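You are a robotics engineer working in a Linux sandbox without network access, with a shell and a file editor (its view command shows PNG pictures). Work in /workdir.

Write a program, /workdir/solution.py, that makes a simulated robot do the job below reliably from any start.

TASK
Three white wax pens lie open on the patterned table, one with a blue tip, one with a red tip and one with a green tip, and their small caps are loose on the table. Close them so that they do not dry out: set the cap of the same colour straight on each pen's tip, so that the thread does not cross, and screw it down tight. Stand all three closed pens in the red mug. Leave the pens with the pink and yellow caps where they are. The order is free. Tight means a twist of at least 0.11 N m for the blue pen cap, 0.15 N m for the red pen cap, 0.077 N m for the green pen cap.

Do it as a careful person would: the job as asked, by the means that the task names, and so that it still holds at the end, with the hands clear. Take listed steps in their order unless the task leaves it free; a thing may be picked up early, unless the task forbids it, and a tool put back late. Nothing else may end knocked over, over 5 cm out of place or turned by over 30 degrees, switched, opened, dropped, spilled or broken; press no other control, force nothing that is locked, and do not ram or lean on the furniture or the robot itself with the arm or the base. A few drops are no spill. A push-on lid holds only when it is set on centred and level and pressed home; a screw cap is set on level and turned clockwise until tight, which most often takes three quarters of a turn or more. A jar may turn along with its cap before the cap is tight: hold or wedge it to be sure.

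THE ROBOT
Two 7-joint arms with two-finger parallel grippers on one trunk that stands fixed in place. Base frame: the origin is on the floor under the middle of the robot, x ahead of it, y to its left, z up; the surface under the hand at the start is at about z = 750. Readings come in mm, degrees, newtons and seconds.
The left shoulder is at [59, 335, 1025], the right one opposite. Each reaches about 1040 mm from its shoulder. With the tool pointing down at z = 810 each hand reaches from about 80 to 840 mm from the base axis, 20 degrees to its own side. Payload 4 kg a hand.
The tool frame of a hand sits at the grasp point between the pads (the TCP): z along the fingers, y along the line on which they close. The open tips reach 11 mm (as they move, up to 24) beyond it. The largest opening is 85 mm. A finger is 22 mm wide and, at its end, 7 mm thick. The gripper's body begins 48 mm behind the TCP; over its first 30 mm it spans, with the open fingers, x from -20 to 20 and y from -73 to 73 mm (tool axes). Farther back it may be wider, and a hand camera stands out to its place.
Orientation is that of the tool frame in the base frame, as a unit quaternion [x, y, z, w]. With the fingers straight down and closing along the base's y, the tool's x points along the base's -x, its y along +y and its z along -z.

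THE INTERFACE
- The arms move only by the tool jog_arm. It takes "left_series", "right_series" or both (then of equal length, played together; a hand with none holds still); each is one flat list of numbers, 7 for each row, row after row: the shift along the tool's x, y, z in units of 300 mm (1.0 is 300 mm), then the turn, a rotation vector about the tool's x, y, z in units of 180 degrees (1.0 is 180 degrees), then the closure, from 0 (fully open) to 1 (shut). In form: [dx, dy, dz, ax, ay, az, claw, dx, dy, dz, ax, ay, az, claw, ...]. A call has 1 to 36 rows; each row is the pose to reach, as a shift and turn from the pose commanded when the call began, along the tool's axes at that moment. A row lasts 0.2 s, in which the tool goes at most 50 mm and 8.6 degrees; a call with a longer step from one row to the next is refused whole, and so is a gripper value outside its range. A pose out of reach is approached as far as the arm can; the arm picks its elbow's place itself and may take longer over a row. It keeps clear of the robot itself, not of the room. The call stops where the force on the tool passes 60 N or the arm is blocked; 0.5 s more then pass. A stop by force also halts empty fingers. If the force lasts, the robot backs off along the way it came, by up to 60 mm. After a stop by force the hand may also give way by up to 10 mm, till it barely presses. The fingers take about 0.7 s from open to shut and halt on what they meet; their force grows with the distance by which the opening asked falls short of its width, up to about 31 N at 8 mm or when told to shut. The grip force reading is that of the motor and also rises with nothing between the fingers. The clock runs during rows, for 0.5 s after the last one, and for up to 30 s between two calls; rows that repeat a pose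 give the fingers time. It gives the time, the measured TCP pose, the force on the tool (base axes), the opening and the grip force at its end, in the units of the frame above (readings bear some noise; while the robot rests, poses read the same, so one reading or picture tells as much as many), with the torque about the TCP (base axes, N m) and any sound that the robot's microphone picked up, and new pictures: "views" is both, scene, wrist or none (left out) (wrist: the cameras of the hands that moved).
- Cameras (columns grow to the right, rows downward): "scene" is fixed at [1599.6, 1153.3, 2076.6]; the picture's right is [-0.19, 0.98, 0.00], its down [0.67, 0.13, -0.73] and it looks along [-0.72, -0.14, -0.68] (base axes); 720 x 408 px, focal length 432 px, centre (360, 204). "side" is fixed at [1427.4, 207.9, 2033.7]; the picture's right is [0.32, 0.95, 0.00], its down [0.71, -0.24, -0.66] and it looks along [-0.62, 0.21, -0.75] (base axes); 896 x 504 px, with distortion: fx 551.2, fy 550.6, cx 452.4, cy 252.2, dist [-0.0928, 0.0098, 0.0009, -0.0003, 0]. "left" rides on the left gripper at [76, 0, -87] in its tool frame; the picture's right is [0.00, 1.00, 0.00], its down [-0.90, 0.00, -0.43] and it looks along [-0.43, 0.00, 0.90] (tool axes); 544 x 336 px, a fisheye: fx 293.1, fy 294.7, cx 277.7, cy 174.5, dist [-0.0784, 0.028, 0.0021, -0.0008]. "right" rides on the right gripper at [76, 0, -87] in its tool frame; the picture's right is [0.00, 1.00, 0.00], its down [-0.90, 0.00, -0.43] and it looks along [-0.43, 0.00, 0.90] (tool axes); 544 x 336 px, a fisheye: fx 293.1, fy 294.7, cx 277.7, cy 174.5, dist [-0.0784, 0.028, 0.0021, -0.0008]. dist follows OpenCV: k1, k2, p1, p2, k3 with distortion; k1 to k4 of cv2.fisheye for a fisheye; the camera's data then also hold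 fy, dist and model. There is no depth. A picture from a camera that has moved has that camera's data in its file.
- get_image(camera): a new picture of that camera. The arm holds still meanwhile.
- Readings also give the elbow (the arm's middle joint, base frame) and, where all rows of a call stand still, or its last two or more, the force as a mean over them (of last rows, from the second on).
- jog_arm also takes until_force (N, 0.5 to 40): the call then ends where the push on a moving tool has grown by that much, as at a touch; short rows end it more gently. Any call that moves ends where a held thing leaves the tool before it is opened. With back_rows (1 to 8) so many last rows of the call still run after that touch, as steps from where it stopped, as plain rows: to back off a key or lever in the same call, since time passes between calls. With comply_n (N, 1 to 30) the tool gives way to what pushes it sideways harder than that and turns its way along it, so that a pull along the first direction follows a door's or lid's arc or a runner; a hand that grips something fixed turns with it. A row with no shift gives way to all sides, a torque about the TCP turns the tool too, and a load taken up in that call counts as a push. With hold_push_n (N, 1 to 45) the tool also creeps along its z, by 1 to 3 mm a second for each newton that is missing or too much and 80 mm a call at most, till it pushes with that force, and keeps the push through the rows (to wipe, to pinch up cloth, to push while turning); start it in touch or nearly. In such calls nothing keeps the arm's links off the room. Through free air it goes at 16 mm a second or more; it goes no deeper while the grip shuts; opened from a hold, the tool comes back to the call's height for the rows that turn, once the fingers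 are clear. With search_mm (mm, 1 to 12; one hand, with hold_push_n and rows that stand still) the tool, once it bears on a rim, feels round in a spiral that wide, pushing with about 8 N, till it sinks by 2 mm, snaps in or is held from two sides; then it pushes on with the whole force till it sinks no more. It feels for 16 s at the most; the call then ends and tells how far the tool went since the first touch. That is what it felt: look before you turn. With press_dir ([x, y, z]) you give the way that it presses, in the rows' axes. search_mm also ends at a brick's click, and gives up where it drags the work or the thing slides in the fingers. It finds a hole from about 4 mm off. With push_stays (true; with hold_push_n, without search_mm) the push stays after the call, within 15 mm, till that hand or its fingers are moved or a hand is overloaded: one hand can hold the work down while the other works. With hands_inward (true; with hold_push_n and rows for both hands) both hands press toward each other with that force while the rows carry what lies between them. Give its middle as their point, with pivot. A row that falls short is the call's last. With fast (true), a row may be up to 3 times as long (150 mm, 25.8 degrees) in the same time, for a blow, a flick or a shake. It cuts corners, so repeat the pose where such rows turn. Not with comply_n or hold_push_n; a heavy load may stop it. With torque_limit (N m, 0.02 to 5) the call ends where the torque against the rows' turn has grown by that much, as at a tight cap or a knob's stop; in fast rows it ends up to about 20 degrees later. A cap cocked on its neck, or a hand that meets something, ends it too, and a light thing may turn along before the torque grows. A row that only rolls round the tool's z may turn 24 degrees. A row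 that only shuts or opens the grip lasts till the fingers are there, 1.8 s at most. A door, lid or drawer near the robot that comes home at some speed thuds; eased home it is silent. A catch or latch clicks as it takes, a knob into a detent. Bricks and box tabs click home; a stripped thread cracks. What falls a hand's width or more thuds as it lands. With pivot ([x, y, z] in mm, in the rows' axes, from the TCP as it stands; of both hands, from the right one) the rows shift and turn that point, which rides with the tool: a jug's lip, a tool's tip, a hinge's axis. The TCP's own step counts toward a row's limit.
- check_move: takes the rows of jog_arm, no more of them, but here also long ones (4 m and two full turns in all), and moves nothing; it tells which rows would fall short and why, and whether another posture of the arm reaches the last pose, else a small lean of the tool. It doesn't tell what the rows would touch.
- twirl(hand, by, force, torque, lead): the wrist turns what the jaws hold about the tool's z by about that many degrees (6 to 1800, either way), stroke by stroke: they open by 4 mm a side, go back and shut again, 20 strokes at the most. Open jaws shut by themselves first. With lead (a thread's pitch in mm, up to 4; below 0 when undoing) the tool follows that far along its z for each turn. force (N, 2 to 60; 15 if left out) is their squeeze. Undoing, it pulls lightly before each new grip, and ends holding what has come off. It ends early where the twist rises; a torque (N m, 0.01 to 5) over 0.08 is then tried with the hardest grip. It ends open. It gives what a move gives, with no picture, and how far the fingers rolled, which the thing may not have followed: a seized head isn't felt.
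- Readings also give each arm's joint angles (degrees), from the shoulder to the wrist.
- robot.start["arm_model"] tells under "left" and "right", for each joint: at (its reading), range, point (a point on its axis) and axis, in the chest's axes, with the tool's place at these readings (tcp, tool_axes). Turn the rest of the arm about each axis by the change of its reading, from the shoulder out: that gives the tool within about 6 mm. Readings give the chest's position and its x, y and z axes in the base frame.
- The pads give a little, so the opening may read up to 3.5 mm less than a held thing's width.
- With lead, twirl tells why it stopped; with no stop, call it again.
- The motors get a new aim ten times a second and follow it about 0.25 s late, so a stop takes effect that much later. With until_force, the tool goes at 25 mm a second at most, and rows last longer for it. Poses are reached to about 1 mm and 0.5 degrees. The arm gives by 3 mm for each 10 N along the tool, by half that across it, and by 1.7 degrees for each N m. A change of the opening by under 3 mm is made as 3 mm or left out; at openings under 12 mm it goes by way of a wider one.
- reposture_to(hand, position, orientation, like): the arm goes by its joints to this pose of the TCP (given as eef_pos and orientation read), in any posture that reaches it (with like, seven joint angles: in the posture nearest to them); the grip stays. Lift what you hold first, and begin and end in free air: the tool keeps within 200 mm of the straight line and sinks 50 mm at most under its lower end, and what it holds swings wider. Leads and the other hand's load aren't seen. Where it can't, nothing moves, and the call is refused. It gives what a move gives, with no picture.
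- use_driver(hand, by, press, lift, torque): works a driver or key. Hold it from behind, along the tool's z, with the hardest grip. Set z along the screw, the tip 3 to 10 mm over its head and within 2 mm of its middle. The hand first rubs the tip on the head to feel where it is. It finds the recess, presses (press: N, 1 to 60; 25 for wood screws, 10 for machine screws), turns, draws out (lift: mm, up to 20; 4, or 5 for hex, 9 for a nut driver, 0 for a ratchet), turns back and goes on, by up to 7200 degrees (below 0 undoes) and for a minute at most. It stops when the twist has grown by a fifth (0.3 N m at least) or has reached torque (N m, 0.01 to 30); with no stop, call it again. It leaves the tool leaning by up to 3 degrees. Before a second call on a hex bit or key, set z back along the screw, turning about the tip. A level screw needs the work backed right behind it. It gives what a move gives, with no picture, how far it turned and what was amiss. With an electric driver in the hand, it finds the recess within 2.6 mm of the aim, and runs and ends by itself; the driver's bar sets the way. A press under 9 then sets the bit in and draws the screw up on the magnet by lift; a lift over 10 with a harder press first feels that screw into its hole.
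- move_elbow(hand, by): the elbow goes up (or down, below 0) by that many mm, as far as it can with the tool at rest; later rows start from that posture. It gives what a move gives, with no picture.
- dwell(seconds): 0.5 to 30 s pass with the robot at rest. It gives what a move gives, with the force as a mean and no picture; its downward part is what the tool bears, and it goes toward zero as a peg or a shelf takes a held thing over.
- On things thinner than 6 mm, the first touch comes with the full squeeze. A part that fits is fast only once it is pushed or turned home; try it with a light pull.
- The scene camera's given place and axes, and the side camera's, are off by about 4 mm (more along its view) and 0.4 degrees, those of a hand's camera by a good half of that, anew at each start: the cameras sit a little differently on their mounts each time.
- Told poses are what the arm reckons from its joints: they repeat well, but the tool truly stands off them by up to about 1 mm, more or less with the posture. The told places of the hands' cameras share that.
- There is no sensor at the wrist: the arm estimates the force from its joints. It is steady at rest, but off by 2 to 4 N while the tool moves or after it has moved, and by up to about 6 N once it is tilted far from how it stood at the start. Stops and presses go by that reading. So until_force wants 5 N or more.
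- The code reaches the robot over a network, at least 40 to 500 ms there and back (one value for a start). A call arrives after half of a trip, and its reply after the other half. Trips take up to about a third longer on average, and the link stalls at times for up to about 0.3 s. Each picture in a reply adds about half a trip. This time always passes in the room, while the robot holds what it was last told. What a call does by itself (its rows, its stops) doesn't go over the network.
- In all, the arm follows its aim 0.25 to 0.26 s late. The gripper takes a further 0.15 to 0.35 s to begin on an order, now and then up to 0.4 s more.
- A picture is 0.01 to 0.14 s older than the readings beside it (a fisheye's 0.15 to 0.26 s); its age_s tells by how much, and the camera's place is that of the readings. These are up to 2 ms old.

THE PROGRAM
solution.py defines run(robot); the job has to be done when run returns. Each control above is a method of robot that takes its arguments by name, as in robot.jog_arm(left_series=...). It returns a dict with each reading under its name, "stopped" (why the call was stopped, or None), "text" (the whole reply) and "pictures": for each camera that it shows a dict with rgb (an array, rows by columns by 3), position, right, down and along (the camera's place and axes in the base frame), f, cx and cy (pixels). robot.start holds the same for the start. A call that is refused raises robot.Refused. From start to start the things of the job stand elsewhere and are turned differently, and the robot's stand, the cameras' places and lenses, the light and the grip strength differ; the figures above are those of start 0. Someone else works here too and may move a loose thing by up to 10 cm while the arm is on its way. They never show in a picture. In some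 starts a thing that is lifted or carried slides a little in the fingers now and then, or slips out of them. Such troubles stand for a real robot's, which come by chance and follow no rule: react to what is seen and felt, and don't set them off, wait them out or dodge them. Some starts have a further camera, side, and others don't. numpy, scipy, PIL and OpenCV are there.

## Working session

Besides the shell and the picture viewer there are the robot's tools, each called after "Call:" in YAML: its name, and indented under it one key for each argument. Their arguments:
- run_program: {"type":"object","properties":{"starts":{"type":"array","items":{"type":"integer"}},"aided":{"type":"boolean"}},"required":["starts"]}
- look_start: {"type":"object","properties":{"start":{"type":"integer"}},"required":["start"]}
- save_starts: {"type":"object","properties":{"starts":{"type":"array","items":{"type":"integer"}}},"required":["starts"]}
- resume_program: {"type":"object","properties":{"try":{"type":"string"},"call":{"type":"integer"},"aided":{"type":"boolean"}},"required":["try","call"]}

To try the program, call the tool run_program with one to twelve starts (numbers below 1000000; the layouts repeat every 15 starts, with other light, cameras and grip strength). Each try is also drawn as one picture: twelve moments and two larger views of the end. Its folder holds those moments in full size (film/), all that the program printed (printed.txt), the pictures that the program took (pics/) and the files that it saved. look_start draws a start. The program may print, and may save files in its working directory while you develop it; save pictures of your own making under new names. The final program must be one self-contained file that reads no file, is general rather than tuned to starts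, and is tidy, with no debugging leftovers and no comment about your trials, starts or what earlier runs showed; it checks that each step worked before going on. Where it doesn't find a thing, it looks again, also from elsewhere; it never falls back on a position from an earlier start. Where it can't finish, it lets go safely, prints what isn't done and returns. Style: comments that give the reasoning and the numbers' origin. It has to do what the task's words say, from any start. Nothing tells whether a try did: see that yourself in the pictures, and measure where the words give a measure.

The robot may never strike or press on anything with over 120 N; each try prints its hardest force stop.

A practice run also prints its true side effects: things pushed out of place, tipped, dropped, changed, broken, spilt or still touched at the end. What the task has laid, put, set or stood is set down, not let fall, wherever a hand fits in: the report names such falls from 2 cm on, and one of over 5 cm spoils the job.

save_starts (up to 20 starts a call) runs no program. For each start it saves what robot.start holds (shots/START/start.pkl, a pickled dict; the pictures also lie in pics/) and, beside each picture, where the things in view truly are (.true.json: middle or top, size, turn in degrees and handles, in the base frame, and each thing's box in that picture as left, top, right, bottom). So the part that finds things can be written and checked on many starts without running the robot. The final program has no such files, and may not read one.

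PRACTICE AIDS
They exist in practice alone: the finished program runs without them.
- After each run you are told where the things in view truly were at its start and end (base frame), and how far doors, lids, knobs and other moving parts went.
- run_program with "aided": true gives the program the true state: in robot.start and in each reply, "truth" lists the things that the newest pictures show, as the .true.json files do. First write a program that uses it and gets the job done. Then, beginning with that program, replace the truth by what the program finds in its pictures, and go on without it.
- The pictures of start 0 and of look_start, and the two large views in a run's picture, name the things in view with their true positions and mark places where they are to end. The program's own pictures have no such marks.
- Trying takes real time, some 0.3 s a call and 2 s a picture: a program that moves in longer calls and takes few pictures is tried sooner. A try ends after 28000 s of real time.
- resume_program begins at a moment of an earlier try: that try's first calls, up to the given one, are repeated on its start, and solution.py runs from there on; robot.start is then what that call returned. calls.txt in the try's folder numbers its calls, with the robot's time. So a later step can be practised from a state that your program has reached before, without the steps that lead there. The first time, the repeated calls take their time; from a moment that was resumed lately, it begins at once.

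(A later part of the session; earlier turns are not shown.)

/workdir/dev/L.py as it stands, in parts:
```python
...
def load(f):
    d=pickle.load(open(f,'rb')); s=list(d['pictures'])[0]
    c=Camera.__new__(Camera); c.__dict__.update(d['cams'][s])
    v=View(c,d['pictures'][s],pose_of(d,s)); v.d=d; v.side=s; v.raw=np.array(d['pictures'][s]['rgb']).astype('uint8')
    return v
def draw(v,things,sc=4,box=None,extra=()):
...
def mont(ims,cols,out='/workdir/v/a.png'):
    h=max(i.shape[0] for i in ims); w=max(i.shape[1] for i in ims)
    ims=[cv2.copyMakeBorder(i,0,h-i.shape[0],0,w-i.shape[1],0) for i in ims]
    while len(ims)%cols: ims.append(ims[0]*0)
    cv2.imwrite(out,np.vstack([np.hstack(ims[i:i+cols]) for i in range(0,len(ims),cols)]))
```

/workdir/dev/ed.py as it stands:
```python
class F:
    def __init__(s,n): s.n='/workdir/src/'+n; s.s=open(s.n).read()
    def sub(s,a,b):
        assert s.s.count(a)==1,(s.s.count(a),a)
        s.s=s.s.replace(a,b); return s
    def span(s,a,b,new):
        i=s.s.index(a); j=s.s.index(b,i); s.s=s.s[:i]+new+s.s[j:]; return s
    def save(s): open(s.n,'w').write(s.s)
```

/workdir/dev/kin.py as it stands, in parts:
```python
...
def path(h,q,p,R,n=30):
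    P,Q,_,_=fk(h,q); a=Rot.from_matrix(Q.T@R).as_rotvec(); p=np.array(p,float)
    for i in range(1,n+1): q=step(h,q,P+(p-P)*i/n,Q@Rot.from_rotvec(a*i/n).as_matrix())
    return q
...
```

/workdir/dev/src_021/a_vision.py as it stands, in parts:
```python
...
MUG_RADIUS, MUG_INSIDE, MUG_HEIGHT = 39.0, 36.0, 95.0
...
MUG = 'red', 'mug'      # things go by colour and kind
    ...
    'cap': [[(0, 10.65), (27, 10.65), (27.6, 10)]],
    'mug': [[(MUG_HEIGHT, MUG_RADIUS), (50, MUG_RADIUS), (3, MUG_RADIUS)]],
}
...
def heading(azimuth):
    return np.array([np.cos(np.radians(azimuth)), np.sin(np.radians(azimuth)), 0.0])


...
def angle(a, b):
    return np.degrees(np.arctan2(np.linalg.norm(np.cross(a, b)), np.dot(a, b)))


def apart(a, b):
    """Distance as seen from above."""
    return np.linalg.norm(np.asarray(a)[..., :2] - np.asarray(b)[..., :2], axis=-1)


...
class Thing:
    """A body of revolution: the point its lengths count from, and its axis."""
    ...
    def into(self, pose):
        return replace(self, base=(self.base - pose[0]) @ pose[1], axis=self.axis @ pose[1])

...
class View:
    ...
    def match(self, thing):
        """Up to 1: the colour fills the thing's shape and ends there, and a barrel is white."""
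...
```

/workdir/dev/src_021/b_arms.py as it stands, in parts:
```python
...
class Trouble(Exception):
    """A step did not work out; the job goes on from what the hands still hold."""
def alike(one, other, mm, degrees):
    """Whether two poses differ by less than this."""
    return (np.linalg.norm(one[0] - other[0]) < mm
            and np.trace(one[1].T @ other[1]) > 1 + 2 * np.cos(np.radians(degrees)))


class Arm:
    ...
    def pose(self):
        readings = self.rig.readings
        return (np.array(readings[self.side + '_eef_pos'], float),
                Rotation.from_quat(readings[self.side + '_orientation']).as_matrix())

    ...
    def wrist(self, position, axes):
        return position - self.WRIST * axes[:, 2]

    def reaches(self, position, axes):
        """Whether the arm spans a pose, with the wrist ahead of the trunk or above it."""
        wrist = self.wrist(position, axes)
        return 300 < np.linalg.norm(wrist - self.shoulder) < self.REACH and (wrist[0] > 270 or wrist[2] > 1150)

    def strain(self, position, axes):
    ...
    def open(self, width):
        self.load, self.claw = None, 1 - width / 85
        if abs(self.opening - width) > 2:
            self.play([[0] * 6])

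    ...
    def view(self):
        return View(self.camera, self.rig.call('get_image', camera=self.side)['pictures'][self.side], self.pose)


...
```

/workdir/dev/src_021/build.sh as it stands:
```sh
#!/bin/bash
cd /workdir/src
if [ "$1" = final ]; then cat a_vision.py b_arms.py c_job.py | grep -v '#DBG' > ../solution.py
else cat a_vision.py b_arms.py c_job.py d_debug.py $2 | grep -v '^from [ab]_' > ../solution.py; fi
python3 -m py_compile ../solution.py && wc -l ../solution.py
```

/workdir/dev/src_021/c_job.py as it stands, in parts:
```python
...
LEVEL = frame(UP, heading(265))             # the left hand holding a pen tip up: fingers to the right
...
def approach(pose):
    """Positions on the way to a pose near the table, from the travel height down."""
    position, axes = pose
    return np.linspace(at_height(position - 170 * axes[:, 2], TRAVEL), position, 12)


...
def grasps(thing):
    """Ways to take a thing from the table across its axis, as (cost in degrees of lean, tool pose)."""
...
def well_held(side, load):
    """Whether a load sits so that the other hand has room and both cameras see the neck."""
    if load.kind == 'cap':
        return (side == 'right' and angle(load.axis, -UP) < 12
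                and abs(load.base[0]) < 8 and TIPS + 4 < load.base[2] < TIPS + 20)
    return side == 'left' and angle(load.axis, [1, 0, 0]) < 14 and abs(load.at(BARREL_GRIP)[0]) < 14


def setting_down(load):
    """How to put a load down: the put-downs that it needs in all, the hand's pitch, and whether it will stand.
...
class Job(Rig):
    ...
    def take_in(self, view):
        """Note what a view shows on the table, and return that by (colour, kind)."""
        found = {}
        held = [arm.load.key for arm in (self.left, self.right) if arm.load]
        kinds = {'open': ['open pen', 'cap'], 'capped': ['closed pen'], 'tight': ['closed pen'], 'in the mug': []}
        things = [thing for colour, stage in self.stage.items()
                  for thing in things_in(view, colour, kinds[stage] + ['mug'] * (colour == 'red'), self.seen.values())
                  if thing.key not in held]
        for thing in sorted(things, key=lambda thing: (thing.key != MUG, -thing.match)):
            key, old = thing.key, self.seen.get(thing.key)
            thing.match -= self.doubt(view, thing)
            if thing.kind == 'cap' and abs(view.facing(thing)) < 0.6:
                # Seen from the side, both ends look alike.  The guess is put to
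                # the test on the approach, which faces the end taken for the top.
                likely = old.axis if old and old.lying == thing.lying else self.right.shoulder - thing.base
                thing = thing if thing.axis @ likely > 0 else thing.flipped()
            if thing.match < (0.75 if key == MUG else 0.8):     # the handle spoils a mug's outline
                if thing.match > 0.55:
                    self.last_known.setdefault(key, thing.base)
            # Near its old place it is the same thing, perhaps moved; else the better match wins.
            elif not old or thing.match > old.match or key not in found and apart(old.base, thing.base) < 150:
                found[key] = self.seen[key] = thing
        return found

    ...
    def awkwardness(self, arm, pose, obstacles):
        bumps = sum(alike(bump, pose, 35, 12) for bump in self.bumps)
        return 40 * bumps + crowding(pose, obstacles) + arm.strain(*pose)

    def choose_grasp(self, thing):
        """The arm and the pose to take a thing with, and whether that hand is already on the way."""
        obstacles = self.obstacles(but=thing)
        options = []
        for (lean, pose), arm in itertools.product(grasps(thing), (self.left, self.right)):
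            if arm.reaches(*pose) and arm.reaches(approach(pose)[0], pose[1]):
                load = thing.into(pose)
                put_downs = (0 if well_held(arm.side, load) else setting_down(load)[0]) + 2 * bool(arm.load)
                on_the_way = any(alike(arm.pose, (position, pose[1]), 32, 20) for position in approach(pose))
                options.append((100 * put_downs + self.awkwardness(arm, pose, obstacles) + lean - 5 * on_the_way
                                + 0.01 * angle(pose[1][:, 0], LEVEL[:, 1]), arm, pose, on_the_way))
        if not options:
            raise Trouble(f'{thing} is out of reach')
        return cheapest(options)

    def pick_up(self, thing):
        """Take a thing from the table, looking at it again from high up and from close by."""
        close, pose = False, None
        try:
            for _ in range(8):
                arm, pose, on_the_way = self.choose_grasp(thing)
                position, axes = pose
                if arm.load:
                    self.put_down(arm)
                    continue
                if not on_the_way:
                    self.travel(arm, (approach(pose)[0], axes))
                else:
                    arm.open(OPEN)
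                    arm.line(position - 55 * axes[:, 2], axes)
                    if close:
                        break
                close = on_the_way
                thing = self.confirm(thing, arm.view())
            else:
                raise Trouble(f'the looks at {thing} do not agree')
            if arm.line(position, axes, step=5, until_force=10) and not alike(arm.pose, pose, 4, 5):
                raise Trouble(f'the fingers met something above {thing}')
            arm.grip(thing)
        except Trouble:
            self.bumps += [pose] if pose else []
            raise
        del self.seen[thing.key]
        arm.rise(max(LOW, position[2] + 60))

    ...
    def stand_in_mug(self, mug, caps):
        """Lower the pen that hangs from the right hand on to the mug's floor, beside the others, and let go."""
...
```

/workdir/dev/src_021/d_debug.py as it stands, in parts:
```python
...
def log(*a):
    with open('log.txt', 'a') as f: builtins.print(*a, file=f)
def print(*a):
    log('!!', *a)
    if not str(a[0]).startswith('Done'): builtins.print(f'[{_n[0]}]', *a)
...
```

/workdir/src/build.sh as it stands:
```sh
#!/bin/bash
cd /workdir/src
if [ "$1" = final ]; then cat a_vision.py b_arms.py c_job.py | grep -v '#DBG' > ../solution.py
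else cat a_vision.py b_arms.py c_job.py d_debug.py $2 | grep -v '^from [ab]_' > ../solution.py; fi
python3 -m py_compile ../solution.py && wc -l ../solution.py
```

```bash
cd /workdir && cat > /tmp/e.py <<'E'
import sys; sys.path.insert(0,'/workdir/dev')
from ed import F
f=F('a_vision.py')
f.sub("'mug': [[(MUG_HEIGHT, MUG_RADIUS), (50, MUG_RADIUS), (3, MUG_RADIUS)]],","'mug': [[(MUG_HEIGHT, 38), (90, MUG_RADIUS), (3, 37)]],")
f.save()
f=F('c_job.py')
f.sub('''            if thing.match < (0.75 if key == MUG else 0.8):     # the handle spoils a mug's outline
''','''            # Handle and gloss spoil a mug's match; at its known place it needs even less.
            if thing.match < (0.8 if key != MUG else 0.6 if old and apart(old.base, thing.base) < 20 else 0.75):
''')
f.save()
E
python3 /tmp/e.py; cat > dev/moved.py <<'E'
import sys,re,numpy as np
for run in sys.argv[1:]:
    last={}; out=[]
    for l in open(run+'/log.txt'):
        m=re.match(r'\s+see (\w+ [\w ]+?) \[(.*?)\].*ERR \[(.*?)\]',l)
        if m:
            p=np.array(m[2].split(),float)-np.array(m[3].split(),float); k=m[1].replace('closed','open')
            if k in last and np.linalg.norm(p-last[k])>8: out.append(f'{k} {last[k][:2].round()}->{p[:2].round()} @{n}')
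            last[k]=p
        m=re.match(r'  \[(\d+)\]',l)
        if m: n=m[1]
    print(run[-8:],*out,sep=' | ')
E
python3 dev/moved.py runs/022_* runs/018_*; grep '==' runs/022_start116/log.txt | awk '{printf "%s %s %s; ",$2,$3,$4}'
```

```text
start105
start106
start107
start108
start109
start110
start111
start112
start113 | red cap [460.  80.]->[512.  45.] @189 | red cap [512.  45.]->[481.  59.] @208
start114
start115
start116
8_start1
_start11
_start14 | green cap [360. -70.]->[348. -66.] @108 | green cap [348. -66.]->[493. 112.] @128 | green cap [493. 112.]->[482.  57.] @148
8_start2
8_start4
8_start9 | red cap [410. 130.]->[430. 130.] @182 | red cap [430. 130.]->[482.  57.] @201
pick_up the blue; present_pen blue cpu; pick_up the blue; set_cap_on blue cpu; tighten blue the; carry_to_mug cpu 21; stand_in_mug the red; pick_up the green; present_pen green cpu; pick_up the green; set_cap_on green cpu; tighten green the; carry_to_mug cpu 37; stand_in_mug the red; pick_up the red; present_pen red cpu; pick_up the red; set_cap_on red cpu; tighten red the; carry_to_mug cpu 44; stand_in_mug the red; 
```

```bash
cd /workdir && cat > dev/t8.py <<'E'

# ---- practice: wrong beliefs stand in for moved things
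_did = set()
_carry0, _confirm0 = Job.carry_to_mug, Job.confirm
def _carry(self):
    c = self.left.load.colour
    if c in _did: return _carry0(self)
    _did.add(c)
    rng = np.random.default_rng(int(self.readings['t'] * 10))
    d = heading(rng.uniform(0, 360)) * {'blue': 80, 'green': 30, 'red': 50}[c]
    log('== SHIFT mug', d)
    look, watch = self.look_into_mug, self.watch_mug
    def look2():
        del self.watch_mug
        mug, caps = look()
        return replace(mug, base=mug.base + d), {k: (p[0] + d[0], p[1] + d[1], *p[2:]) for k, p in caps.items()}
    def watch2():
        mug = watch(); return replace(mug, base=mug.base + d)
    self.look_into_mug, self.watch_mug = look2, watch2
    try: _carry0(self)
    finally:
        del self.look_into_mug; self.__dict__.pop('watch_mug', None)
def _confirm(self, thing, view):
    t = _confirm0(self, thing, view)
    if t.key not in _did and t.key != MUG and t.colour != 'blue' and (view.pose[0][2] < 860) == (t.colour == 'red'):
        _did.add(t.key)
        d = heading(np.random.default_rng(int(self.readings['t'] * 10)).uniform(0, 360)) * (45 if t.colour == 'red' else 95)
        log('== SHIFT', t, d)
        t = self.seen[t.key] = replace(t, base=t.base + d)
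    return t
Job.carry_to_mug, Job.confirm = _carry, _confirm
E
src/build.sh debug /workdir/dev/t8.py
```

```text
1440 ../solution.py
```

Call:
run_program:
  starts: [117,118,119,122]
  aided: true

```text
start 117: the program ran to its end; ended at 583 s after 280 calls; force stops 0; side effects: none; picture: runs/023_start117/film.png
truly, at the start (base frame, mm): blue wax pen middle [699.0, 63.0, 761.0], turned 110.0 degrees; mug top [385.0, -218.0, 757.0], turned -125.0 degrees; drying block middle [-87.0, 2068.0, 823.0], turned -104.0 degrees; red wax pen middle [385.0, 230.0, 761.0], turned -90.0 degrees; green wax pen middle [385.0, 30.0, 761.0], turned -90.0 degrees; mug middle [375.0, -233.0, 797.0], turned -125.0 degrees; blue pen cap middle [565.0, -90.0, 764.0], turned -90.0 degrees; sponge middle [570.0, -320.0, 766.0]; green pen cap middle [360.0, -70.0, 764.0], turned -90.0 degrees; red pen cap middle [360.0, 130.0, 764.0], turned -90.0 degrees; dial middle [570.0, -450.0, 798.0], turned to 0.0 degrees (shut 0.0, open 355.0); kitchen timer middle [570.0, -450.0, 767.0], turned -90.0 degrees; plain candle middle [679.0, 158.0, 761.0], turned 101.0 degrees; stained paper towel middle [678.0, 87.0, 750.0], its own corners [[796.0, 75.0, 750.0], [638.0, 198.0, 750.0], [561.0, 99.0, 750.0], [719.0, -24.0, 750.0]], 100% lying open; crumpled tissue middle [773.0, 10.0, 757.0]; smoked tumbler middle [830.0, -34.0, 791.0], turned -82.0 degrees
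truly, at the end (base frame, mm): blue wax pen middle [399.0, -234.0, 812.0], turned 14.0 degrees; mug top [385.0, -218.0, 757.0], turned -125.0 degrees; drying block middle [-87.0, 2068.0, 823.0], turned -104.0 degrees; red wax pen middle [391.0, -199.0, 812.0], turned 85.0 degrees; green wax pen middle [365.0, -218.0, 812.0], turned 5.0 degrees; blue pen cap middle [399.0, -234.0, 858.0], turned 95.0 degrees; green pen cap middle [365.0, -218.0, 858.0], turned 82.0 degrees; red pen cap middle [391.0, -199.0, 857.0], turned 161.0 degrees; mug middle [375.0, -233.0, 797.0], turned -125.0 degrees; dial middle [570.0, -450.0, 798.0], turned to 0.0 degrees (shut 0.0, open 355.0); sponge middle [570.0, -320.0, 766.0]; kitchen timer middle [570.0, -450.0, 767.0], turned -90.0 degrees; pink wax pen middle [610.0, 500.0, 761.0], turned 84.0 degrees; pink pen cap middle [655.0, 496.0, 761.0], turned 84.0 degrees; plain candle middle [679.0, 158.0, 761.0], turned 101.0 degrees; yellow wax pen middle [645.0, 558.0, 761.0], turned 97.0 degrees
truly, parts that move: dial turns from 0 (shut) to 355 (open) degrees: 0 at the start, 0 to 0 on the way, 0 at the end
[72] Trouble: the cloth shows where the mug should be
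[164] Trouble: the cloth shows where the mug should be
[260] Trouble: the cloth shows where the mug should be

start 118: the program ran to its end; ended at 874 s after 348 calls; force stops 0; side effects: none; picture: runs/023_start118/film.png
truly, at the start (base frame, mm): blue wax pen middle [799.0, 13.0, 761.0], turned 110.0 degrees; mug top [468.0, -259.0, 757.0], turned 139.0 degrees; drying block middle [-86.0, 2006.0, 823.0], turned 6.0 degrees; red wax pen middle [485.0, 180.0, 761.0], turned -90.0 degrees; green wax pen middle [485.0, -20.0, 761.0], turned -90.0 degrees; mug middle [454.0, -247.0, 797.0], turned 139.0 degrees; red pen cap middle [460.0, 80.0, 764.0], turned -90.0 degrees; sponge middle [670.0, -370.0, 766.0]; dial middle [670.0, -500.0, 798.0], turned to 0.0 degrees (shut 0.0, open 355.0); green pen cap middle [460.0, -120.0, 764.0], turned -90.0 degrees; blue pen cap middle [665.0, -140.0, 764.0], turned -90.0 degrees; kitchen timer middle [670.0, -500.0, 767.0], turned -90.0 degrees; plain candle middle [779.0, 108.0, 761.0], turned 101.0 degrees; stained paper towel middle [778.0, 37.0, 750.0], its own corners [[896.0, 25.0, 750.0], [738.0, 148.0, 750.0], [661.0, 49.0, 750.0], [819.0, -74.0, 750.0]], 100% lying open; pink wax pen middle [710.0, 450.0, 761.0], turned 84.0 degrees; pink pen cap middle [755.0, 446.0, 761.0], turned 84.0 degrees
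truly, at the end (base frame, mm): blue wax pen middle [446.0, -262.0, 812.0], turned 7.0 degrees; drying block middle [-86.0, 2006.0, 823.0], turned 6.0 degrees; red wax pen middle [470.0, -237.0, 812.0], turned 85.0 degrees; green wax pen middle [482.0, -276.0, 812.0], turned 6.0 degrees; blue pen cap middle [446.0, -262.0, 858.0], turned 98.0 degrees; green pen cap middle [482.0, -276.0, 858.0], turned 112.0 degrees; red pen cap middle [470.0, -237.0, 857.0], turned 161.0 degrees; mug middle [454.0, -247.0, 797.0], turned 140.0 degrees; sponge middle [670.0, -370.0, 766.0]; dial middle [670.0, -500.0, 798.0], turned to 0.0 degrees (shut 0.0, open 355.0); kitchen timer middle [670.0, -500.0, 767.0], turned -90.0 degrees; pink wax pen middle [710.0, 450.0, 761.0], turned 84.0 degrees
truly, parts that move: dial turns from 0 (shut) to 355 (open) degrees: 0 at the start, 0 to 0 on the way, 0 at the end
[30] Trouble: the looks at the blue open pen do not agree
[35] Trouble: the blue open pen is not where it was seen
[139] Trouble: the cloth shows where the mug should be
[229] Trouble: the cloth shows where the mug should be
[326] Trouble: the cloth shows where the mug should be

start 119: the program ran to its end; ended at 594 s after 282 calls; force stops 0; side effects: none; picture: runs/023_start119/film.png
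truly, at the start (base frame, mm): blue wax pen middle [699.0, 63.0, 761.0], turned 110.0 degrees; mug top [670.0, -169.0, 757.0], turned -25.0 degrees; drying block middle [-191.0, 2048.0, 823.0], turned 33.0 degrees; red wax pen middle [385.0, 230.0, 761.0], turned -90.0 degrees; green wax pen middle [385.0, 30.0, 761.0], turned -90.0 degrees; blue pen cap middle [565.0, -90.0, 764.0], turned -90.0 degrees; mug middle [686.0, -177.0, 797.0], turned -25.0 degrees; sponge middle [570.0, -320.0, 766.0]; green pen cap middle [360.0, -70.0, 764.0], turned -90.0 degrees; dial middle [570.0, -450.0, 798.0], turned to 0.0 degrees (shut 0.0, open 355.0); red pen cap middle [360.0, 130.0, 764.0], turned -90.0 degrees; kitchen timer middle [570.0, -450.0, 767.0], turned -90.0 degrees; plain candle middle [679.0, 158.0, 761.0], turned 101.0 degrees; stained paper towel middle [678.0, 87.0, 750.0], its own corners [[796.0, 75.0, 750.0], [638.0, 198.0, 750.0], [561.0, 99.0, 750.0], [719.0, -24.0, 750.0]], 100% lying open; crumpled tissue middle [773.0, 10.0, 757.0]; smoked tumbler middle [830.0, -34.0, 791.0], turned -82.0 degrees
truly, at the end (base frame, mm): blue wax pen middle [678.0, -174.0, 812.0], turned -12.0 degrees; mug top [698.0, -175.0, 757.0], turned -51.0 degrees; drying block middle [-191.0, 2048.0, 823.0], turned 33.0 degrees; red wax pen middle [708.0, -157.0, 812.0], turned 85.0 degrees; green wax pen middle [714.0, -191.0, 812.0], turned 20.0 degrees; dial middle [570.0, -450.0, 798.0], turned to 0.0 degrees (shut 0.0, open 355.0); sponge middle [570.0, -320.0, 766.0]; kitchen timer middle [570.0, -450.0, 767.0], turned -90.0 degrees; blue pen cap middle [678.0, -174.0, 858.0], turned 65.0 degrees; pink wax pen middle [610.0, 500.0, 761.0], turned 84.0 degrees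; green pen cap middle [714.0, -191.0, 858.0], turned 99.0 degrees; red pen cap middle [708.0, -157.0, 858.0], turned 165.0 degrees; pink pen cap middle [655.0, 496.0, 761.0], turned 84.0 degrees; mug middle [709.0, -189.0, 797.0], turned -51.0 degrees; plain candle middle [679.0, 158.0, 761.0], turned 101.0 degrees; yellow wax pen middle [645.0, 558.0, 761.0], turned 97.0 degrees
truly, parts that move: dial turns from 0 (shut) to 355 (open) degrees: 0 at the start, 0 to 0 on the way, 0 at the end; kitchen scale tare button slides from 0 (shut) to 2 (open) mm: -0 at the start, -0 to -0 on the way, -0 at the end
[73] Trouble: the red mug is not where it was seen
[262] Trouble: the cloth shows where the mug should be

start 122: the program ran to its end; ended at 575 s after 283 calls; force stops 0; side effects: none; picture: runs/023_start122/film.png
truly, at the start (base frame, mm): blue wax pen middle [749.0, 14.0, 761.0], turned 110.0 degrees; mug top [556.0, -224.0, 757.0], turned -16.0 degrees; drying block middle [-115.0, 2008.0, 823.0], turned -16.0 degrees; red wax pen middle [435.0, 180.0, 761.0], turned -90.0 degrees; green wax pen middle [435.0, -20.0, 761.0], turned -90.0 degrees; mug middle [573.0, -229.0, 797.0], turned -16.0 degrees; red pen cap middle [410.0, 80.0, 764.0], turned -90.0 degrees; blue pen cap middle [615.0, -140.0, 764.0], turned -90.0 degrees; green pen cap middle [410.0, -120.0, 764.0], turned -90.0 degrees; plain candle middle [729.0, 109.0, 761.0], turned 101.0 degrees; stained paper towel middle [728.0, 37.0, 750.0], its own corners [[845.0, 25.0, 750.0], [688.0, 148.0, 750.0], [611.0, 49.0, 750.0], [769.0, -74.0, 750.0]], 100% lying open; sponge middle [620.0, -370.0, 766.0]; gold palette middle [831.0, 196.0, 756.0], turned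 -90.0 degrees; dial middle [620.0, -500.0, 798.0], turned to 0.0 degrees (shut 0.0, open 355.0); paper tissue middle [802.0, 306.0, 750.0], its own corners [[859.0, 352.0, 750.0], [739.0, 345.0, 750.0], [745.0, 260.0, 750.0], [864.0, 268.0, 750.0]], 100% lying open; pink wax pen middle [660.0, 451.0, 761.0], turned 84.0 degrees
truly, at the end (base frame, mm): blue wax pen middle [536.0, -230.0, 812.0], turned 15.0 degrees; mug top [556.0, -223.0, 757.0], turned -12.0 degrees; drying block middle [-115.0, 2008.0, 823.0], turned -16.0 degrees; red wax pen middle [558.0, -204.0, 812.0], turned 95.0 degrees; green wax pen middle [572.0, -237.0, 812.0], turned 15.0 degrees; blue pen cap middle [536.0, -230.0, 857.0], turned 173.0 degrees; green pen cap middle [572.0, -237.0, 858.0], turned 93.0 degrees; red pen cap middle [558.0, -204.0, 858.0], turned 177.0 degrees; mug middle [573.0, -226.0, 797.0], turned -12.0 degrees; sponge middle [620.0, -370.0, 766.0]; dial middle [620.0, -500.0, 798.0], turned to 0.0 degrees (shut 0.0, open 355.0); kitchen timer middle [620.0, -500.0, 767.0], turned -90.0 degrees; pink wax pen middle [660.0, 451.0, 761.0], turned 84.0 degrees; pink pen cap middle [704.0, 446.0, 761.0], turned 84.0 degrees; short candle middle [650.0, 562.0, 761.0], turned 101.0 degrees; yellow wax pen middle [695.0, 508.0, 761.0], turned 97.0 degrees
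truly, parts that move: dial turns from 0 (shut) to 355 (open) degrees: 0 at the start, 0 to 0 on the way, 0 at the end
[69] Trouble: the cloth shows where the mug should be
[93] Trouble: the green open pen is not where it was seen
[167] Trouble: the cloth shows where the mug should be
[263] Trouble: the cloth shows where the mug should be
```

```bash
cd /workdir && sed -n '1,/present_pen/p' runs/023_start118/log.txt | grep 'see blue open\|==\|!!\|reposture\|jog' | cut -c1-125 | head -64; echo; awk '/SHIFT mug/{n++} n==1' runs/023_start119/log.txt | sed '/pick_up/q' | grep -v 'see green\|see red [oc]\|picture\|sight' | cut -c1-150
```

```text
  [1] 7.5 reposture_to l [ 389.8  329.8 1010.4] op 85.3 85.3 F [ 0.4 -0.6 -1.5] [-49  12 -57 106  10  68 159]
  [3] 10.5 reposture_to r [ 389.8 -330.3 1010.4] op 85.3 85.3 F [ 1.2 -2.6 -1.8] [-49  12 -57 106  10  68 158]
  [5] 15.3 reposture_to l [ 660.3   -0.2 1009.5] op 85.3 85.3 F [-1.9 -1.   0.5] [ 19  46 -25  49  20  73 127]
      see blue open pen [797.6   9.9 761. ] axis [0.92, 0.39, 0.0] m 0.86 ERR [-1.4 -3.1  0. ] yaw 110.0 tilt 90
== pick_up the blue open pen cpu 7 real 30
  [7] 26.0 reposture_to l [743.1  36.4 945. ] op 85.3 85.3 F [-1.4  0.2 -0.2] [ 14  57 -25  38  18  71 -52]
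      see blue open pen [801.2  13.8 761. ] axis [0.94, 0.34, 0.0] m 0.98 ERR [2.2 0.8 0. ] yaw 110.0 tilt 90
  [9] 38.9 reposture_to l [ 389.8  330.1 1010.3] op 85.3 85.3 F [ 0.4 -0.5  0.6] [-50  12 -58 106  10  68 158]
  [10] 48.6 reposture_to r [713.7 -18.5 944.5] op 85.3 85.3 F [ 0.2 -2.3 -1. ] [ 19  53 -22  46  22  68 -15]
      see blue open pen [800.5  14.  761. ] axis [0.94, 0.33, 0.0] m 0.98 ERR [1.5 1.  0. ] yaw 110.0 tilt 90
  [12] 52.8 jog_arm r [713.6 -18.2 944.9] op 85.3 40.5 F [ 0.5 -1.9 -1.3] [ 19  53 -22  46  22  68 -15]
  [13] 54.6 jog_arm r [743.4  -6.9 830.7] op 85.3 40.5 F [-0.5 -0.8 -1. ] [ 19  63 -21  46  24  57 -17]
      see blue open pen [800.2  14.  761. ] axis [0.94, 0.34, 0.0] m 0.99 ERR [1.2 1.  0. ] yaw 110.0 tilt 90
  [15] 57.7 jog_arm r [742.9  -6.6 945.2] op 85.3 40.5 F [ 0.4 -3.  -1.9] [ 20  59 -21  34  22  73 -14]
  [16] 67.1 reposture_to r [ 389.7 -330.5 1010. ] op 85.3 40.5 F [ 0.  -2.3 -0.7] [-50  12 -58 107  10  67 158]
  [17] 78.3 reposture_to l [747.1  43.8 944.8] op 85.3 40.5 F [-0.8 -0.5 -0.8] [ 14  58 -24  37  17  72 -48]
      see blue open pen [801.1  14.  761. ] axis [0.94, 0.34, 0.0] m 0.99 ERR [2.1 1.  0. ] yaw 110.0 tilt 90
  [19] 90.9 reposture_to l [ 390.1  329.7 1009.7] op 85.3 40.5 F [ 0.3  0.1 -0.3] [-49  12 -57 106  10  67 158]
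  [20] 100.6 reposture_to r [713.1 -17.2 944.6] op 85.3 40.5 F [ 0.6 -1.7 -1.7] [ 18  54 -24  46  24  68 -17]
      see blue open pen [800.5  14.2 761. ] axis [0.94, 0.34, 0.0] m 0.98 ERR [1.5 1.2 0. ] yaw 110.0 tilt 90
  [22] 103.7 jog_arm r [742.7  -6.6 831. ] op 85.3 40.5 F [-0.6 -2.5 -1.7] [ 18  64 -24  45  27  59 -18]
      see blue open pen [800.   14.3 761. ] axis [0.94, 0.34, 0.0] m 0.98 ERR [1.  1.3 0. ] yaw 110.0 tilt 90
  [24] 106.7 jog_arm r [742.8  -6.6 945.7] op 85.3 40.5 F [ 1.  -2.2 -1.4] [ 20  60 -24  32  24  75 -14]
  [25] 116.2 reposture_to r [ 390.2 -330.  1010.2] op 85.3 40.5 F [-0.2 -2.6 -1.1] [-49  12 -57 106  10  68 159]
  [26] 127.4 reposture_to l [746.8  44.  945.3] op 85.3 40.5 F [-1.9  1.  -0.4] [ 14  58 -25  37  18  72 -48]
      see blue open pen [800.7  13.7 761. ] axis [0.94, 0.34, 0.0] m 0.99 ERR [1.7 0.7 0. ] yaw 110.0 tilt 90
  [28] 140.2 reposture_to l [ 390.   330.  1009.9] op 85.3 40.5 F [0.8 0.6 0.2] [-50  12 -58 106  11  68 158]
  [29] 149.8 reposture_to r [712.7 -17.3 944.6] op 85.3 40.5 F [ 0.9 -1.6 -0.9] [ 18  53 -24  46  24  68 -17]
      see blue open pen [800.3  14.2 761. ] axis [0.94, 0.33, 0.0] m 0.98 ERR [1.3 1.2 0. ] yaw 110.0 tilt 90
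!! Trouble: the looks at the blue open pen do not agree
== back_off cpu 18 real 180
  [32] 154.8 jog_arm r [706.3 -19.6 969.2] op 85.3 40.5 F [ 1.4 -2.2 -1.3] [ 18  52 -25  46  24  70 -16]
  [33] 156.6 jog_arm l [ 390.1  330.  1009.8] op 40.5 40.5 F [-0.5  1.1 -0.4] [-50  12 -58 106  11  68 158]
== pick_up the blue open pen cpu 18 real 186
  [34] 166.2 reposture_to r [712.4 -16.8 945. ] op 40.5 40.5 F [-0.5 -1.9 -1.3] [ 12  57 -43  46  41  72 156]
!! Trouble: the blue open pen is not where it was seen
== back_off cpu 18 real 199
  [37] 170.4 jog_arm r [706.2 -19.9 968.8] op 40.5 40.5 F [ 0.4 -1.5 -1.3] [ 12  55 -44  46  41  74 156]
  [38] 173.9 reposture_to r [ 389.4 -329.9 1009.9] op 40.5 40.5 F [ 0.8 -2.  -3.1] [-48  11 -55 106   9  67 160]
  [39] 177.8 reposture_to l [ 660.3   -0.4 1009.4] op 40.5 40.5 F [-0.5  0.6  0. ] [ 19  46 -25  49  20  73 127]
  [40] 179.6 jog_arm l [ 660.2    0.1 1010. ] op 85.3 40.5 F [-0.7  0.5 -0.1] [ 19  46 -25  49  20  73 127]
  [42] 184.2 reposture_to l [ 389.8  329.6 1010.1] op 85.3 40.5 F [ 1.5 -0.2  1. ] [-49  12 -57 106  10  68 158]
  [43] 188.1 reposture_to r [ 659.8 -159.2 1009.7] op 85.3 40.5 F [ 0.1 -1.8 -1.3] [  8  50 -26  40  19  93  96]
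  [44] 190.1 jog_arm r [ 659.8 -159.6 1010. ] op 85.3 84.8 F [-0.9  0.1 -2.7] [  8  50 -26  40  20  94  96]
      see blue open pen [800.2  17.6 761. ] axis [0.96, 0.29, 0.0] m 0.93 ERR [1.2 4.6 0. ] yaw 110.0 tilt 90
== pick_up the blue open pen cpu 20 real 228
  [46] 195.2 reposture_to r [ 390.  -329.9 1010.3] op 85.3 84.8 F [-0.6 -0.9 -1. ] [-48  11 -56 106  10  68 158]
  [47] 206.2 reposture_to l [748.1  49.6 944.4] op 85.3 84.8 F [-1.5  0.6  0.3] [ 13  58 -25  36  17  73 -44]
      see blue open pen [801.   13.4 761. ] axis [0.94, 0.34, 0.0] m 0.90 ERR [2.  0.4 0. ] yaw 110.0 tilt 90
  [49] 218.9 reposture_to l [ 390.4  329.7 1009.7] op 85.3 84.8 F [0.3 0.3 0.6] [-50  12 -58 106  11  67 158]
  [50] 228.7 reposture_to r [742.7  -7.6 944.7] op 85.3 84.8 F [ 1.1 -1.9 -1.4] [ 17  52 -24  51  27  57 -19]
      see blue open pen [799.9  14.6 761. ] axis [0.95, 0.33, 0.0] m 0.94 ERR [0.9 1.6 0. ] yaw 110.0 tilt 90
  [52] 239.5 reposture_to r [ 389.7 -329.8 1010. ] op 85.3 84.8 F [ 0.6 -2.6 -0.8] [-49  12 -57 106  11  68 158]
  [53] 250.6 reposture_to l [746.7  44.2 945. ] op 85.3 84.8 F [-0.3  0.3  0.3] [ 14  58 -25  36  18  73 -47]
      see blue open pen [800.8  14.2 761. ] axis [0.94, 0.33, 0.0] m 0.93 ERR [1.8 1.2 0. ] yaw 110.0 tilt 90
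  [55] 263.4 reposture_to l [ 389.9  329.6 1009.8] op 85.3 84.8 F [ 0.2 -0.2 -0.5] [-50  12 -58 106  11  68 158]
  [56] 273.1 reposture_to r [742.1  -6.8 945.1] op 85.3 84.8 F [ 1.1 -1.8 -1.4] [ 18  52 -24  52  27  56 -20]
      see blue open pen [800.4  14.2 761. ] axis [0.94, 0.34, 0.0] m 0.95 ERR [1.4 1.2 0. ] yaw 110.0 tilt 90
  [58] 284.2 reposture_to r [ 389.7 -329.8 1010.3] op 85.3 84.8 F [-1.3 -3.1 -2.8] [-50  12 -58 106  11  68 158]
  [59] 295.4 reposture_to l [747.5  44.1 944.9] op 85.3 84.8 F [-1.8  1.   0.5] [ 14  58 -25  36  18  72 -48]
      see blue open pen [801.3  14.  761. ] axis [0.94, 0.34, 0.0] m 0.94 ERR [2.3 1.  0. ] yaw 110.0 tilt 90
  [61] 308.4 reposture_to l [ 390.2  329.8 1010.4] op 85.3 84.8 F [-0.4 -0.6  0.4] [-50  12 -58 106  11  68 158]
  [62] 318.2 reposture_to r [742.7  -7.3 944.5] op 85.3 84.8 F [ 1.2 -2.3 -1.3] [ 17  53 -25  51  27  57 -19]
      see blue open pen [800.5  14.2 761. ] axis [0.94, 0.34, 0.0] m 0.94 ERR [1.5 1.2 0. ] yaw 110.0 tilt 90

== SHIFT mug [ 49.2 -63.1   0. ]
== carry_to_mug cpu 19 real 278
  [70] 168.8 reposture_to r [ 668.6 -304.3 1010.6] op 21.5 40.3 F [-2.2 -2.   1.5] [ -6  46 -24  46  17  90 -11]
  [71] 170.3 jog_arm l [479.7  59.7 928.5] op 21.5 40.3 F [-1.7  1.2 -3.7] [-45  96 -77 103  -6  37 109]
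  [72] 173.6 jog_arm l [ 713.7 -217.1  928.3] op 21.5 40.3 F [-2.2  0.1 -2.3] [ -1 100 -89  60 -12  17 111]
!! Trouble: the red mug is not where it was seen
== back_off cpu 20 real 306
  [74] 177.0 dwell r [ 668.6 -304.2 1010.6] op 21.5 40.3 F [-2.1 -1.6  1.6] [ -6  46 -24  46  17  90 -11]
  [75] 180.2 jog_arm l [479.9  60.  929.1] op 21.5 40.3 F [-1.8  1.1 -4. ] [-45  96 -76 103  -7  38 110]
== carry_to_mug cpu 20 real 319
  [76] 188.8 reposture_to r [ 660.  -160.6 1010.1] op 21.5 40.3 F [-0.5 -0.4  3.6] [  7  50 -27  40  20  93 140]
  [77] 191.1 jog_arm r [ 660.  -160.6 1010.1] op 21.5 85.3 F [-0.7 -0.3  3.2] [  7  50 -27  40  20  93 141]
  [79] 194.0 jog_arm l [479.9  70.3 928.8] op 21.5 85.3 F [-2.3  0.6 -3.4] [-46  96 -76 102  -7  39 110]
  [80] 197.5 reposture_to r [ 520.  -160.3 1011. ] op 21.5 85.3 F [ 0.4 -1.6  3.6] [  5  28 -25  78  12  76  90]
      see red mug [ 669.6 -169.   757. ] axis [0.0, 0.0, 1.0] m 0.93 ERR [-0.4 -0.   0. ] yaw -25.0 tilt None
  [82] 204.9 reposture_to r [ 669.5 -304.  1010.3] op 21.5 85.3 F [-0.7 -0.7  2.9] [ -7  47 -25  45  18  91 -11]
  [83] 207.8 jog_arm l [ 670.7 -151.5  928.4] op 21.5 85.3 F [-2.   1.4 -2.2] [ -8  97 -82  58 -10  40 106]
      see red mug [ 671.5 -169.4  757. ] axis [0.0, 0.0, 1.0] m 0.89 ERR [ 1.5 -0.4  0. ] yaw -25.0 tilt None
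      in mug
  [85] 210.4 jog_arm l [ 670.8 -152.7  928.4] op 21.5 85.3 F [-2.2  0.7 -3.6] [ -8  97 -82  58 -10  40 106]
  [86] 214.1 jog_arm l [ 672.2 -153.4  868. ] op 21.5 85.3 F [-1.7  0.6 -3.3] [ -6 103 -82  53  -9  44 110]
  [87] 216.2 jog_arm r [ 669.4 -303.8 1010.3] op 21.5 39.7 F [-0.6 -1.1  2.5] [ -7  47 -25  45  18  91 -11]
  [88] 218.1 jog_arm r [ 672.4 -169.3  979.2] op 21.5 39.7 F [-0.7 -0.1  1.1] [  8  51 -23  42  18  90 -23]
  [91] 221.1 jog_arm r [ 673.1 -171.5  945.9] op 21.5 39.7 F [-0.4 -0.2  1.7] [  7  52 -22  47  18  84 -23]
  [92] 222.8 jog_arm r [ 673.1 -171.4  945.8] op 21.5 22.3 F [-0.5  0.1  1.6] [  7  52 -22  47  18  84 -23]
  [93] 224.3 jog_arm l [ 672.1 -153.6  868.2] op 32.5 22.3 F [-1.   0.4 -2.7] [ -6 103 -82  53  -9  44 110]
  [94] 226.4 jog_arm l [672.  -13.8 868.2] op 32.5 22.3 F [-2.4  0.8 -2.5] [-22 102 -79  60  -7  52 109]
== stand_in_mug the red mug cpu 24 real 420
  [95] 229.3 jog_arm r [ 673.2 -172.8  901.3] op 32.5 22.3 F [ 0.1 -2.   2.2] [  5  53 -24  52  20  77 -25]
  [97] 233.3 jog_arm r [ 653.4 -180.1  900.8] op 32.5 22.3 F [-1.2 -2.7  1.4] [  4  50 -24  59  20  74 -26]
  [98] 235.5 jog_arm r [ 653.2 -179.2  877.1] op 32.5 22.3 F [-0.1 -2.1  3.8] [  4  52 -24  61  20  71 -26] stopped in row 7 (right hand): the force o
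   foot [-18.7  -9.6   8. ] turn -0.2283697194688725
  [99] 237.2 jog_arm r [ 653.2 -179.2  877.1] op 32.5 32.5 F [ 0.1 -2.2  3.1] [  4  52 -24  61  20  71 -26]
  [100] 239.1 jog_arm r [ 652.9 -179.5  906.9] op 32.5 32.5 F [-1.  -1.5  2.2] [  4  50 -24  59  19  75 -25]
  [101] 240.7 jog_arm l [671.8 -14.2 945.2] op 32.5 32.5 F [-0.8 -0.1 -1.7] [-23  95 -80  64  -9  49 104]
  [102] 245.3 reposture_to l [ 390.   329.9 1009.9] op 32.5 32.5 F [-0.5  0.3  0.9] [-49  12 -57 106  10  67 158]
  [103] 246.8 jog_arm r [ 653.  -178.7  945.8] op 32.5 32.5 F [-0.9 -1.7  2.6] [  4  48 -24  54  18  80 -24]
  [104] 248.4 reposture_to r [ 671.6 -304.3 1010. ] op 32.5 32.5 F [-1.  -2.5  2.9] [ -7  47 -26  45  18  91 -11]
      see red mug [ 671.7 -169.8  757. ] axis [0.0, 0.0, 1.0] m 0.89 ERR [ 1.7 -0.8  0. ] yaw -25.0 tilt None
      in mug blue [-18.3  -7.2] ERR [ 1.4 -0. ] tilt 0
== pick_up the green open pen cpu 25 real 459
```

```bash
cd /workdir && awk '/SHIFT mug/{n++} n==2' runs/023_start119/log.txt | sed '/pick_up/q' | grep -v 'see green\|see red [oc]\|sight' | cut -c1-130 | sed -n '1p;8,9p;18,26p'; cd dev; cat > x12.py <<'E'
from L import *
import re
ims=[]
for run in sys.argv[1:]:
    t=open(f'/workdir/runs/{run}/log.txt').read()
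    for m in re.finditer(r"== stand_in_mug.*\n(?:.*\n){1,2}?  \[(\d+)\] picture right",t):
        v=load(f'/workdir/runs/{run}/p{int(m[1]):03d}.pkl'); mug=Thing(**v.d['seen'][MUG])
        ims.append(draw(v,[mug],0.9))
mont(ims[:6],3)
E
python3 x12.py 023_start119 022_start116
```

```text
== SHIFT mug [ 25.3 -16.2   0. ]
      see red mug [ 670.2 -168.5  757. ] axis [0.0, 0.0, 1.0] m 0.87 ERR [0.2 0.5 0. ] yaw -25.0 tilt None
      in mug blue [-17.2  -8.2] ERR [1.  0.3] tilt 0
  [173] 384.9 jog_arm l [679.8 -14.  869. ] op 32.5 22.3 F [-0.8 -0.6 -2.7] [-22  94 -64  66 -34  47 126]
== stand_in_mug the red mug cpu 42 real 735
  [174] 387.8 jog_arm r [ 693.1 -170.7  901.5] op 32.5 22.3 F [-2.1 -2.5  1.5] [  6  57 -25  44  21  82 -18]
  [175] picture right
  [176] 391.8 jog_arm r [ 713.3 -191.5  900.4] op 32.5 22.3 F [-3.6 -1.3  1. ] [  5  60 -24  39  21  84 -15]
  [177] 394.1 jog_arm r [ 715.1 -192.5  876.1] op 32.5 22.3 F [-1.6 -0.4  4.6] [  4  61 -24  42  21  80 -15]
   foot [20.8 -7.3  7.2] turn 5.158751498270656
  [178] 395.8 jog_arm r [ 714.8 -192.4  875.2] op 32.5 32.5 F [-0.6 -1.5  2.4] [  4  61 -24  42  21  80 -15]
  [179] 397.7 jog_arm r [ 714.8 -192.   905.1] op 32.5 32.5 F [-0.3 -1.9  2.5] [  5  60 -24  38  20  85 -14]
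```

View /workdir/v/a.png

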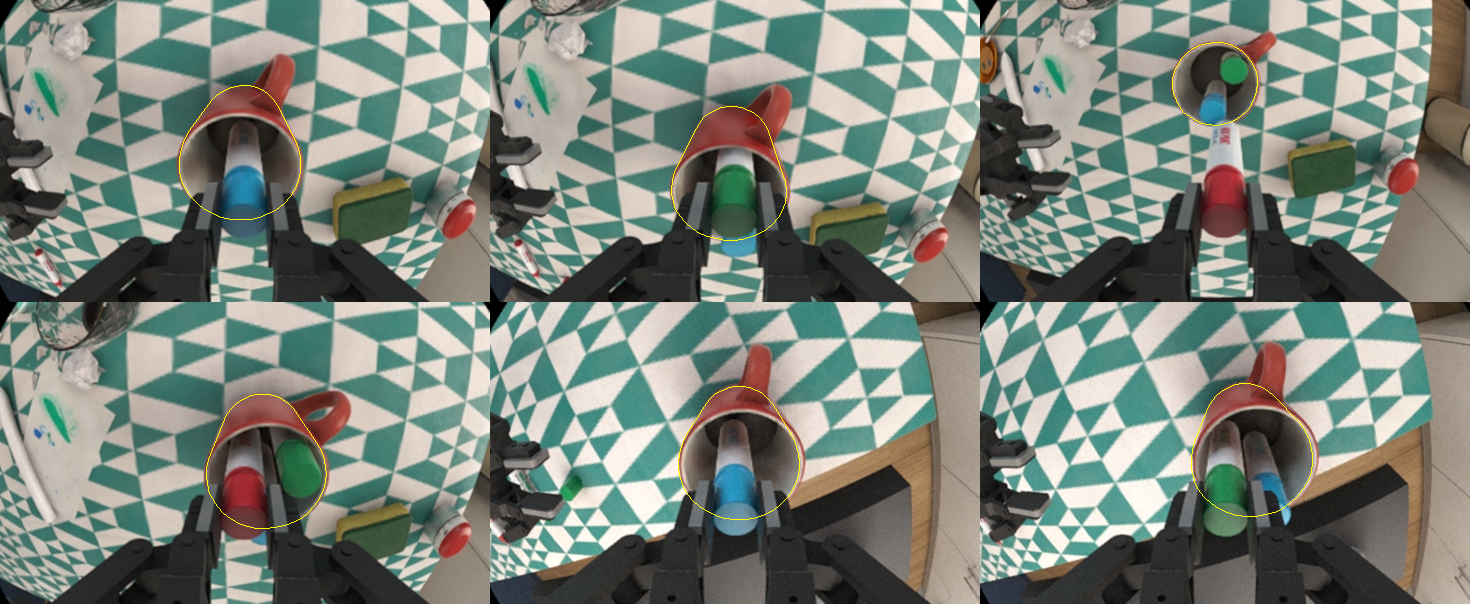

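```bash
cd /workdir && cat > /tmp/e.py <<'E'
import sys; sys.path.insert(0,'/workdir/dev')
from ed import F
f=F('b_arms.py')
f.sub("def reaches(self, position, axes):","def reaches(self, position, axes, slack=0.0):")
f.sub("        return 300 < np.linalg.norm(wrist - self.shoulder) < self.REACH and (wrist[0] > 270 or wrist[2] > 1150)\n",
"""        return (300 - slack < np.linalg.norm(wrist - self.shoulder) < self.REACH + slack
                and max(wrist[0] - 270, wrist[2] - 1150) > -slack)
""")
f.save()
f=F('c_job.py')
f.span("    def choose_grasp","        if not options:\n            raise Trouble(f'{thing} is out of reach')",'''    def choose_grasp(self, thing, looks):
        """The arm and the pose to take a thing with, and whether that hand is already on the way.

        A way that is begun gains with each look, lest a millimetre between looks tips the choice to and fro.
        """
        obstacles = self.obstacles(but=thing)
        options = []
        for (lean, pose), arm in itertools.product(grasps(thing), (self.left, self.right)):
            way = [(position, pose[1]) for position in approach(pose)]
            on_the_way = any(alike(arm.pose, passed, 32, 20) for passed in way)
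            if all(arm.reaches(*end, slack=5 * on_the_way) for end in (way[0], pose)):
                load = thing.into(pose)
                put_downs = (0 if well_held(arm.side, load) else setting_down(load)[0]) + 2 * bool(arm.load)
                options.append((100 * put_downs + self.awkwardness(arm, pose, obstacles) + lean
                                - 5 * (1 + looks) * on_the_way + 0.01 * angle(pose[1][:, 0], LEVEL[:, 1]),
                                arm, pose, on_the_way))
''')
f.sub('''            for _ in range(8):
                arm, pose, on_the_way = self.choose_grasp(thing)''','''            for looks in range(8):
                arm, pose, on_the_way = self.choose_grasp(thing, looks)''')
f.save()
E
python3 /tmp/e.py; src/build.sh; sed -n '/\[8[0-9]\]/,/\[9[5-9]\]/p' runs/023_start122/log.txt | grep 'SHIFT\|!!\|green open' | cut -c1-150
```

```text
1415 ../solution.py
      see green open pen [430.2 -13.6 761. ] axis [-0.99, -0.11, 0.0] m 0.88 ERR [-4.8  6.4  0. ] yaw -90.0 tilt 90
== pick_up the green open pen cpu 24 real 358
      see green open pen [436.6 -20.5 761. ] axis [-1.0, 0.01, 0.0] m 0.98 ERR [ 1.6 -0.5  0. ] yaw -90.0 tilt 90
== SHIFT the green open pen [ 93.  -19.4   0. ]
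!! Trouble: the green open pen is not where it was seen
```

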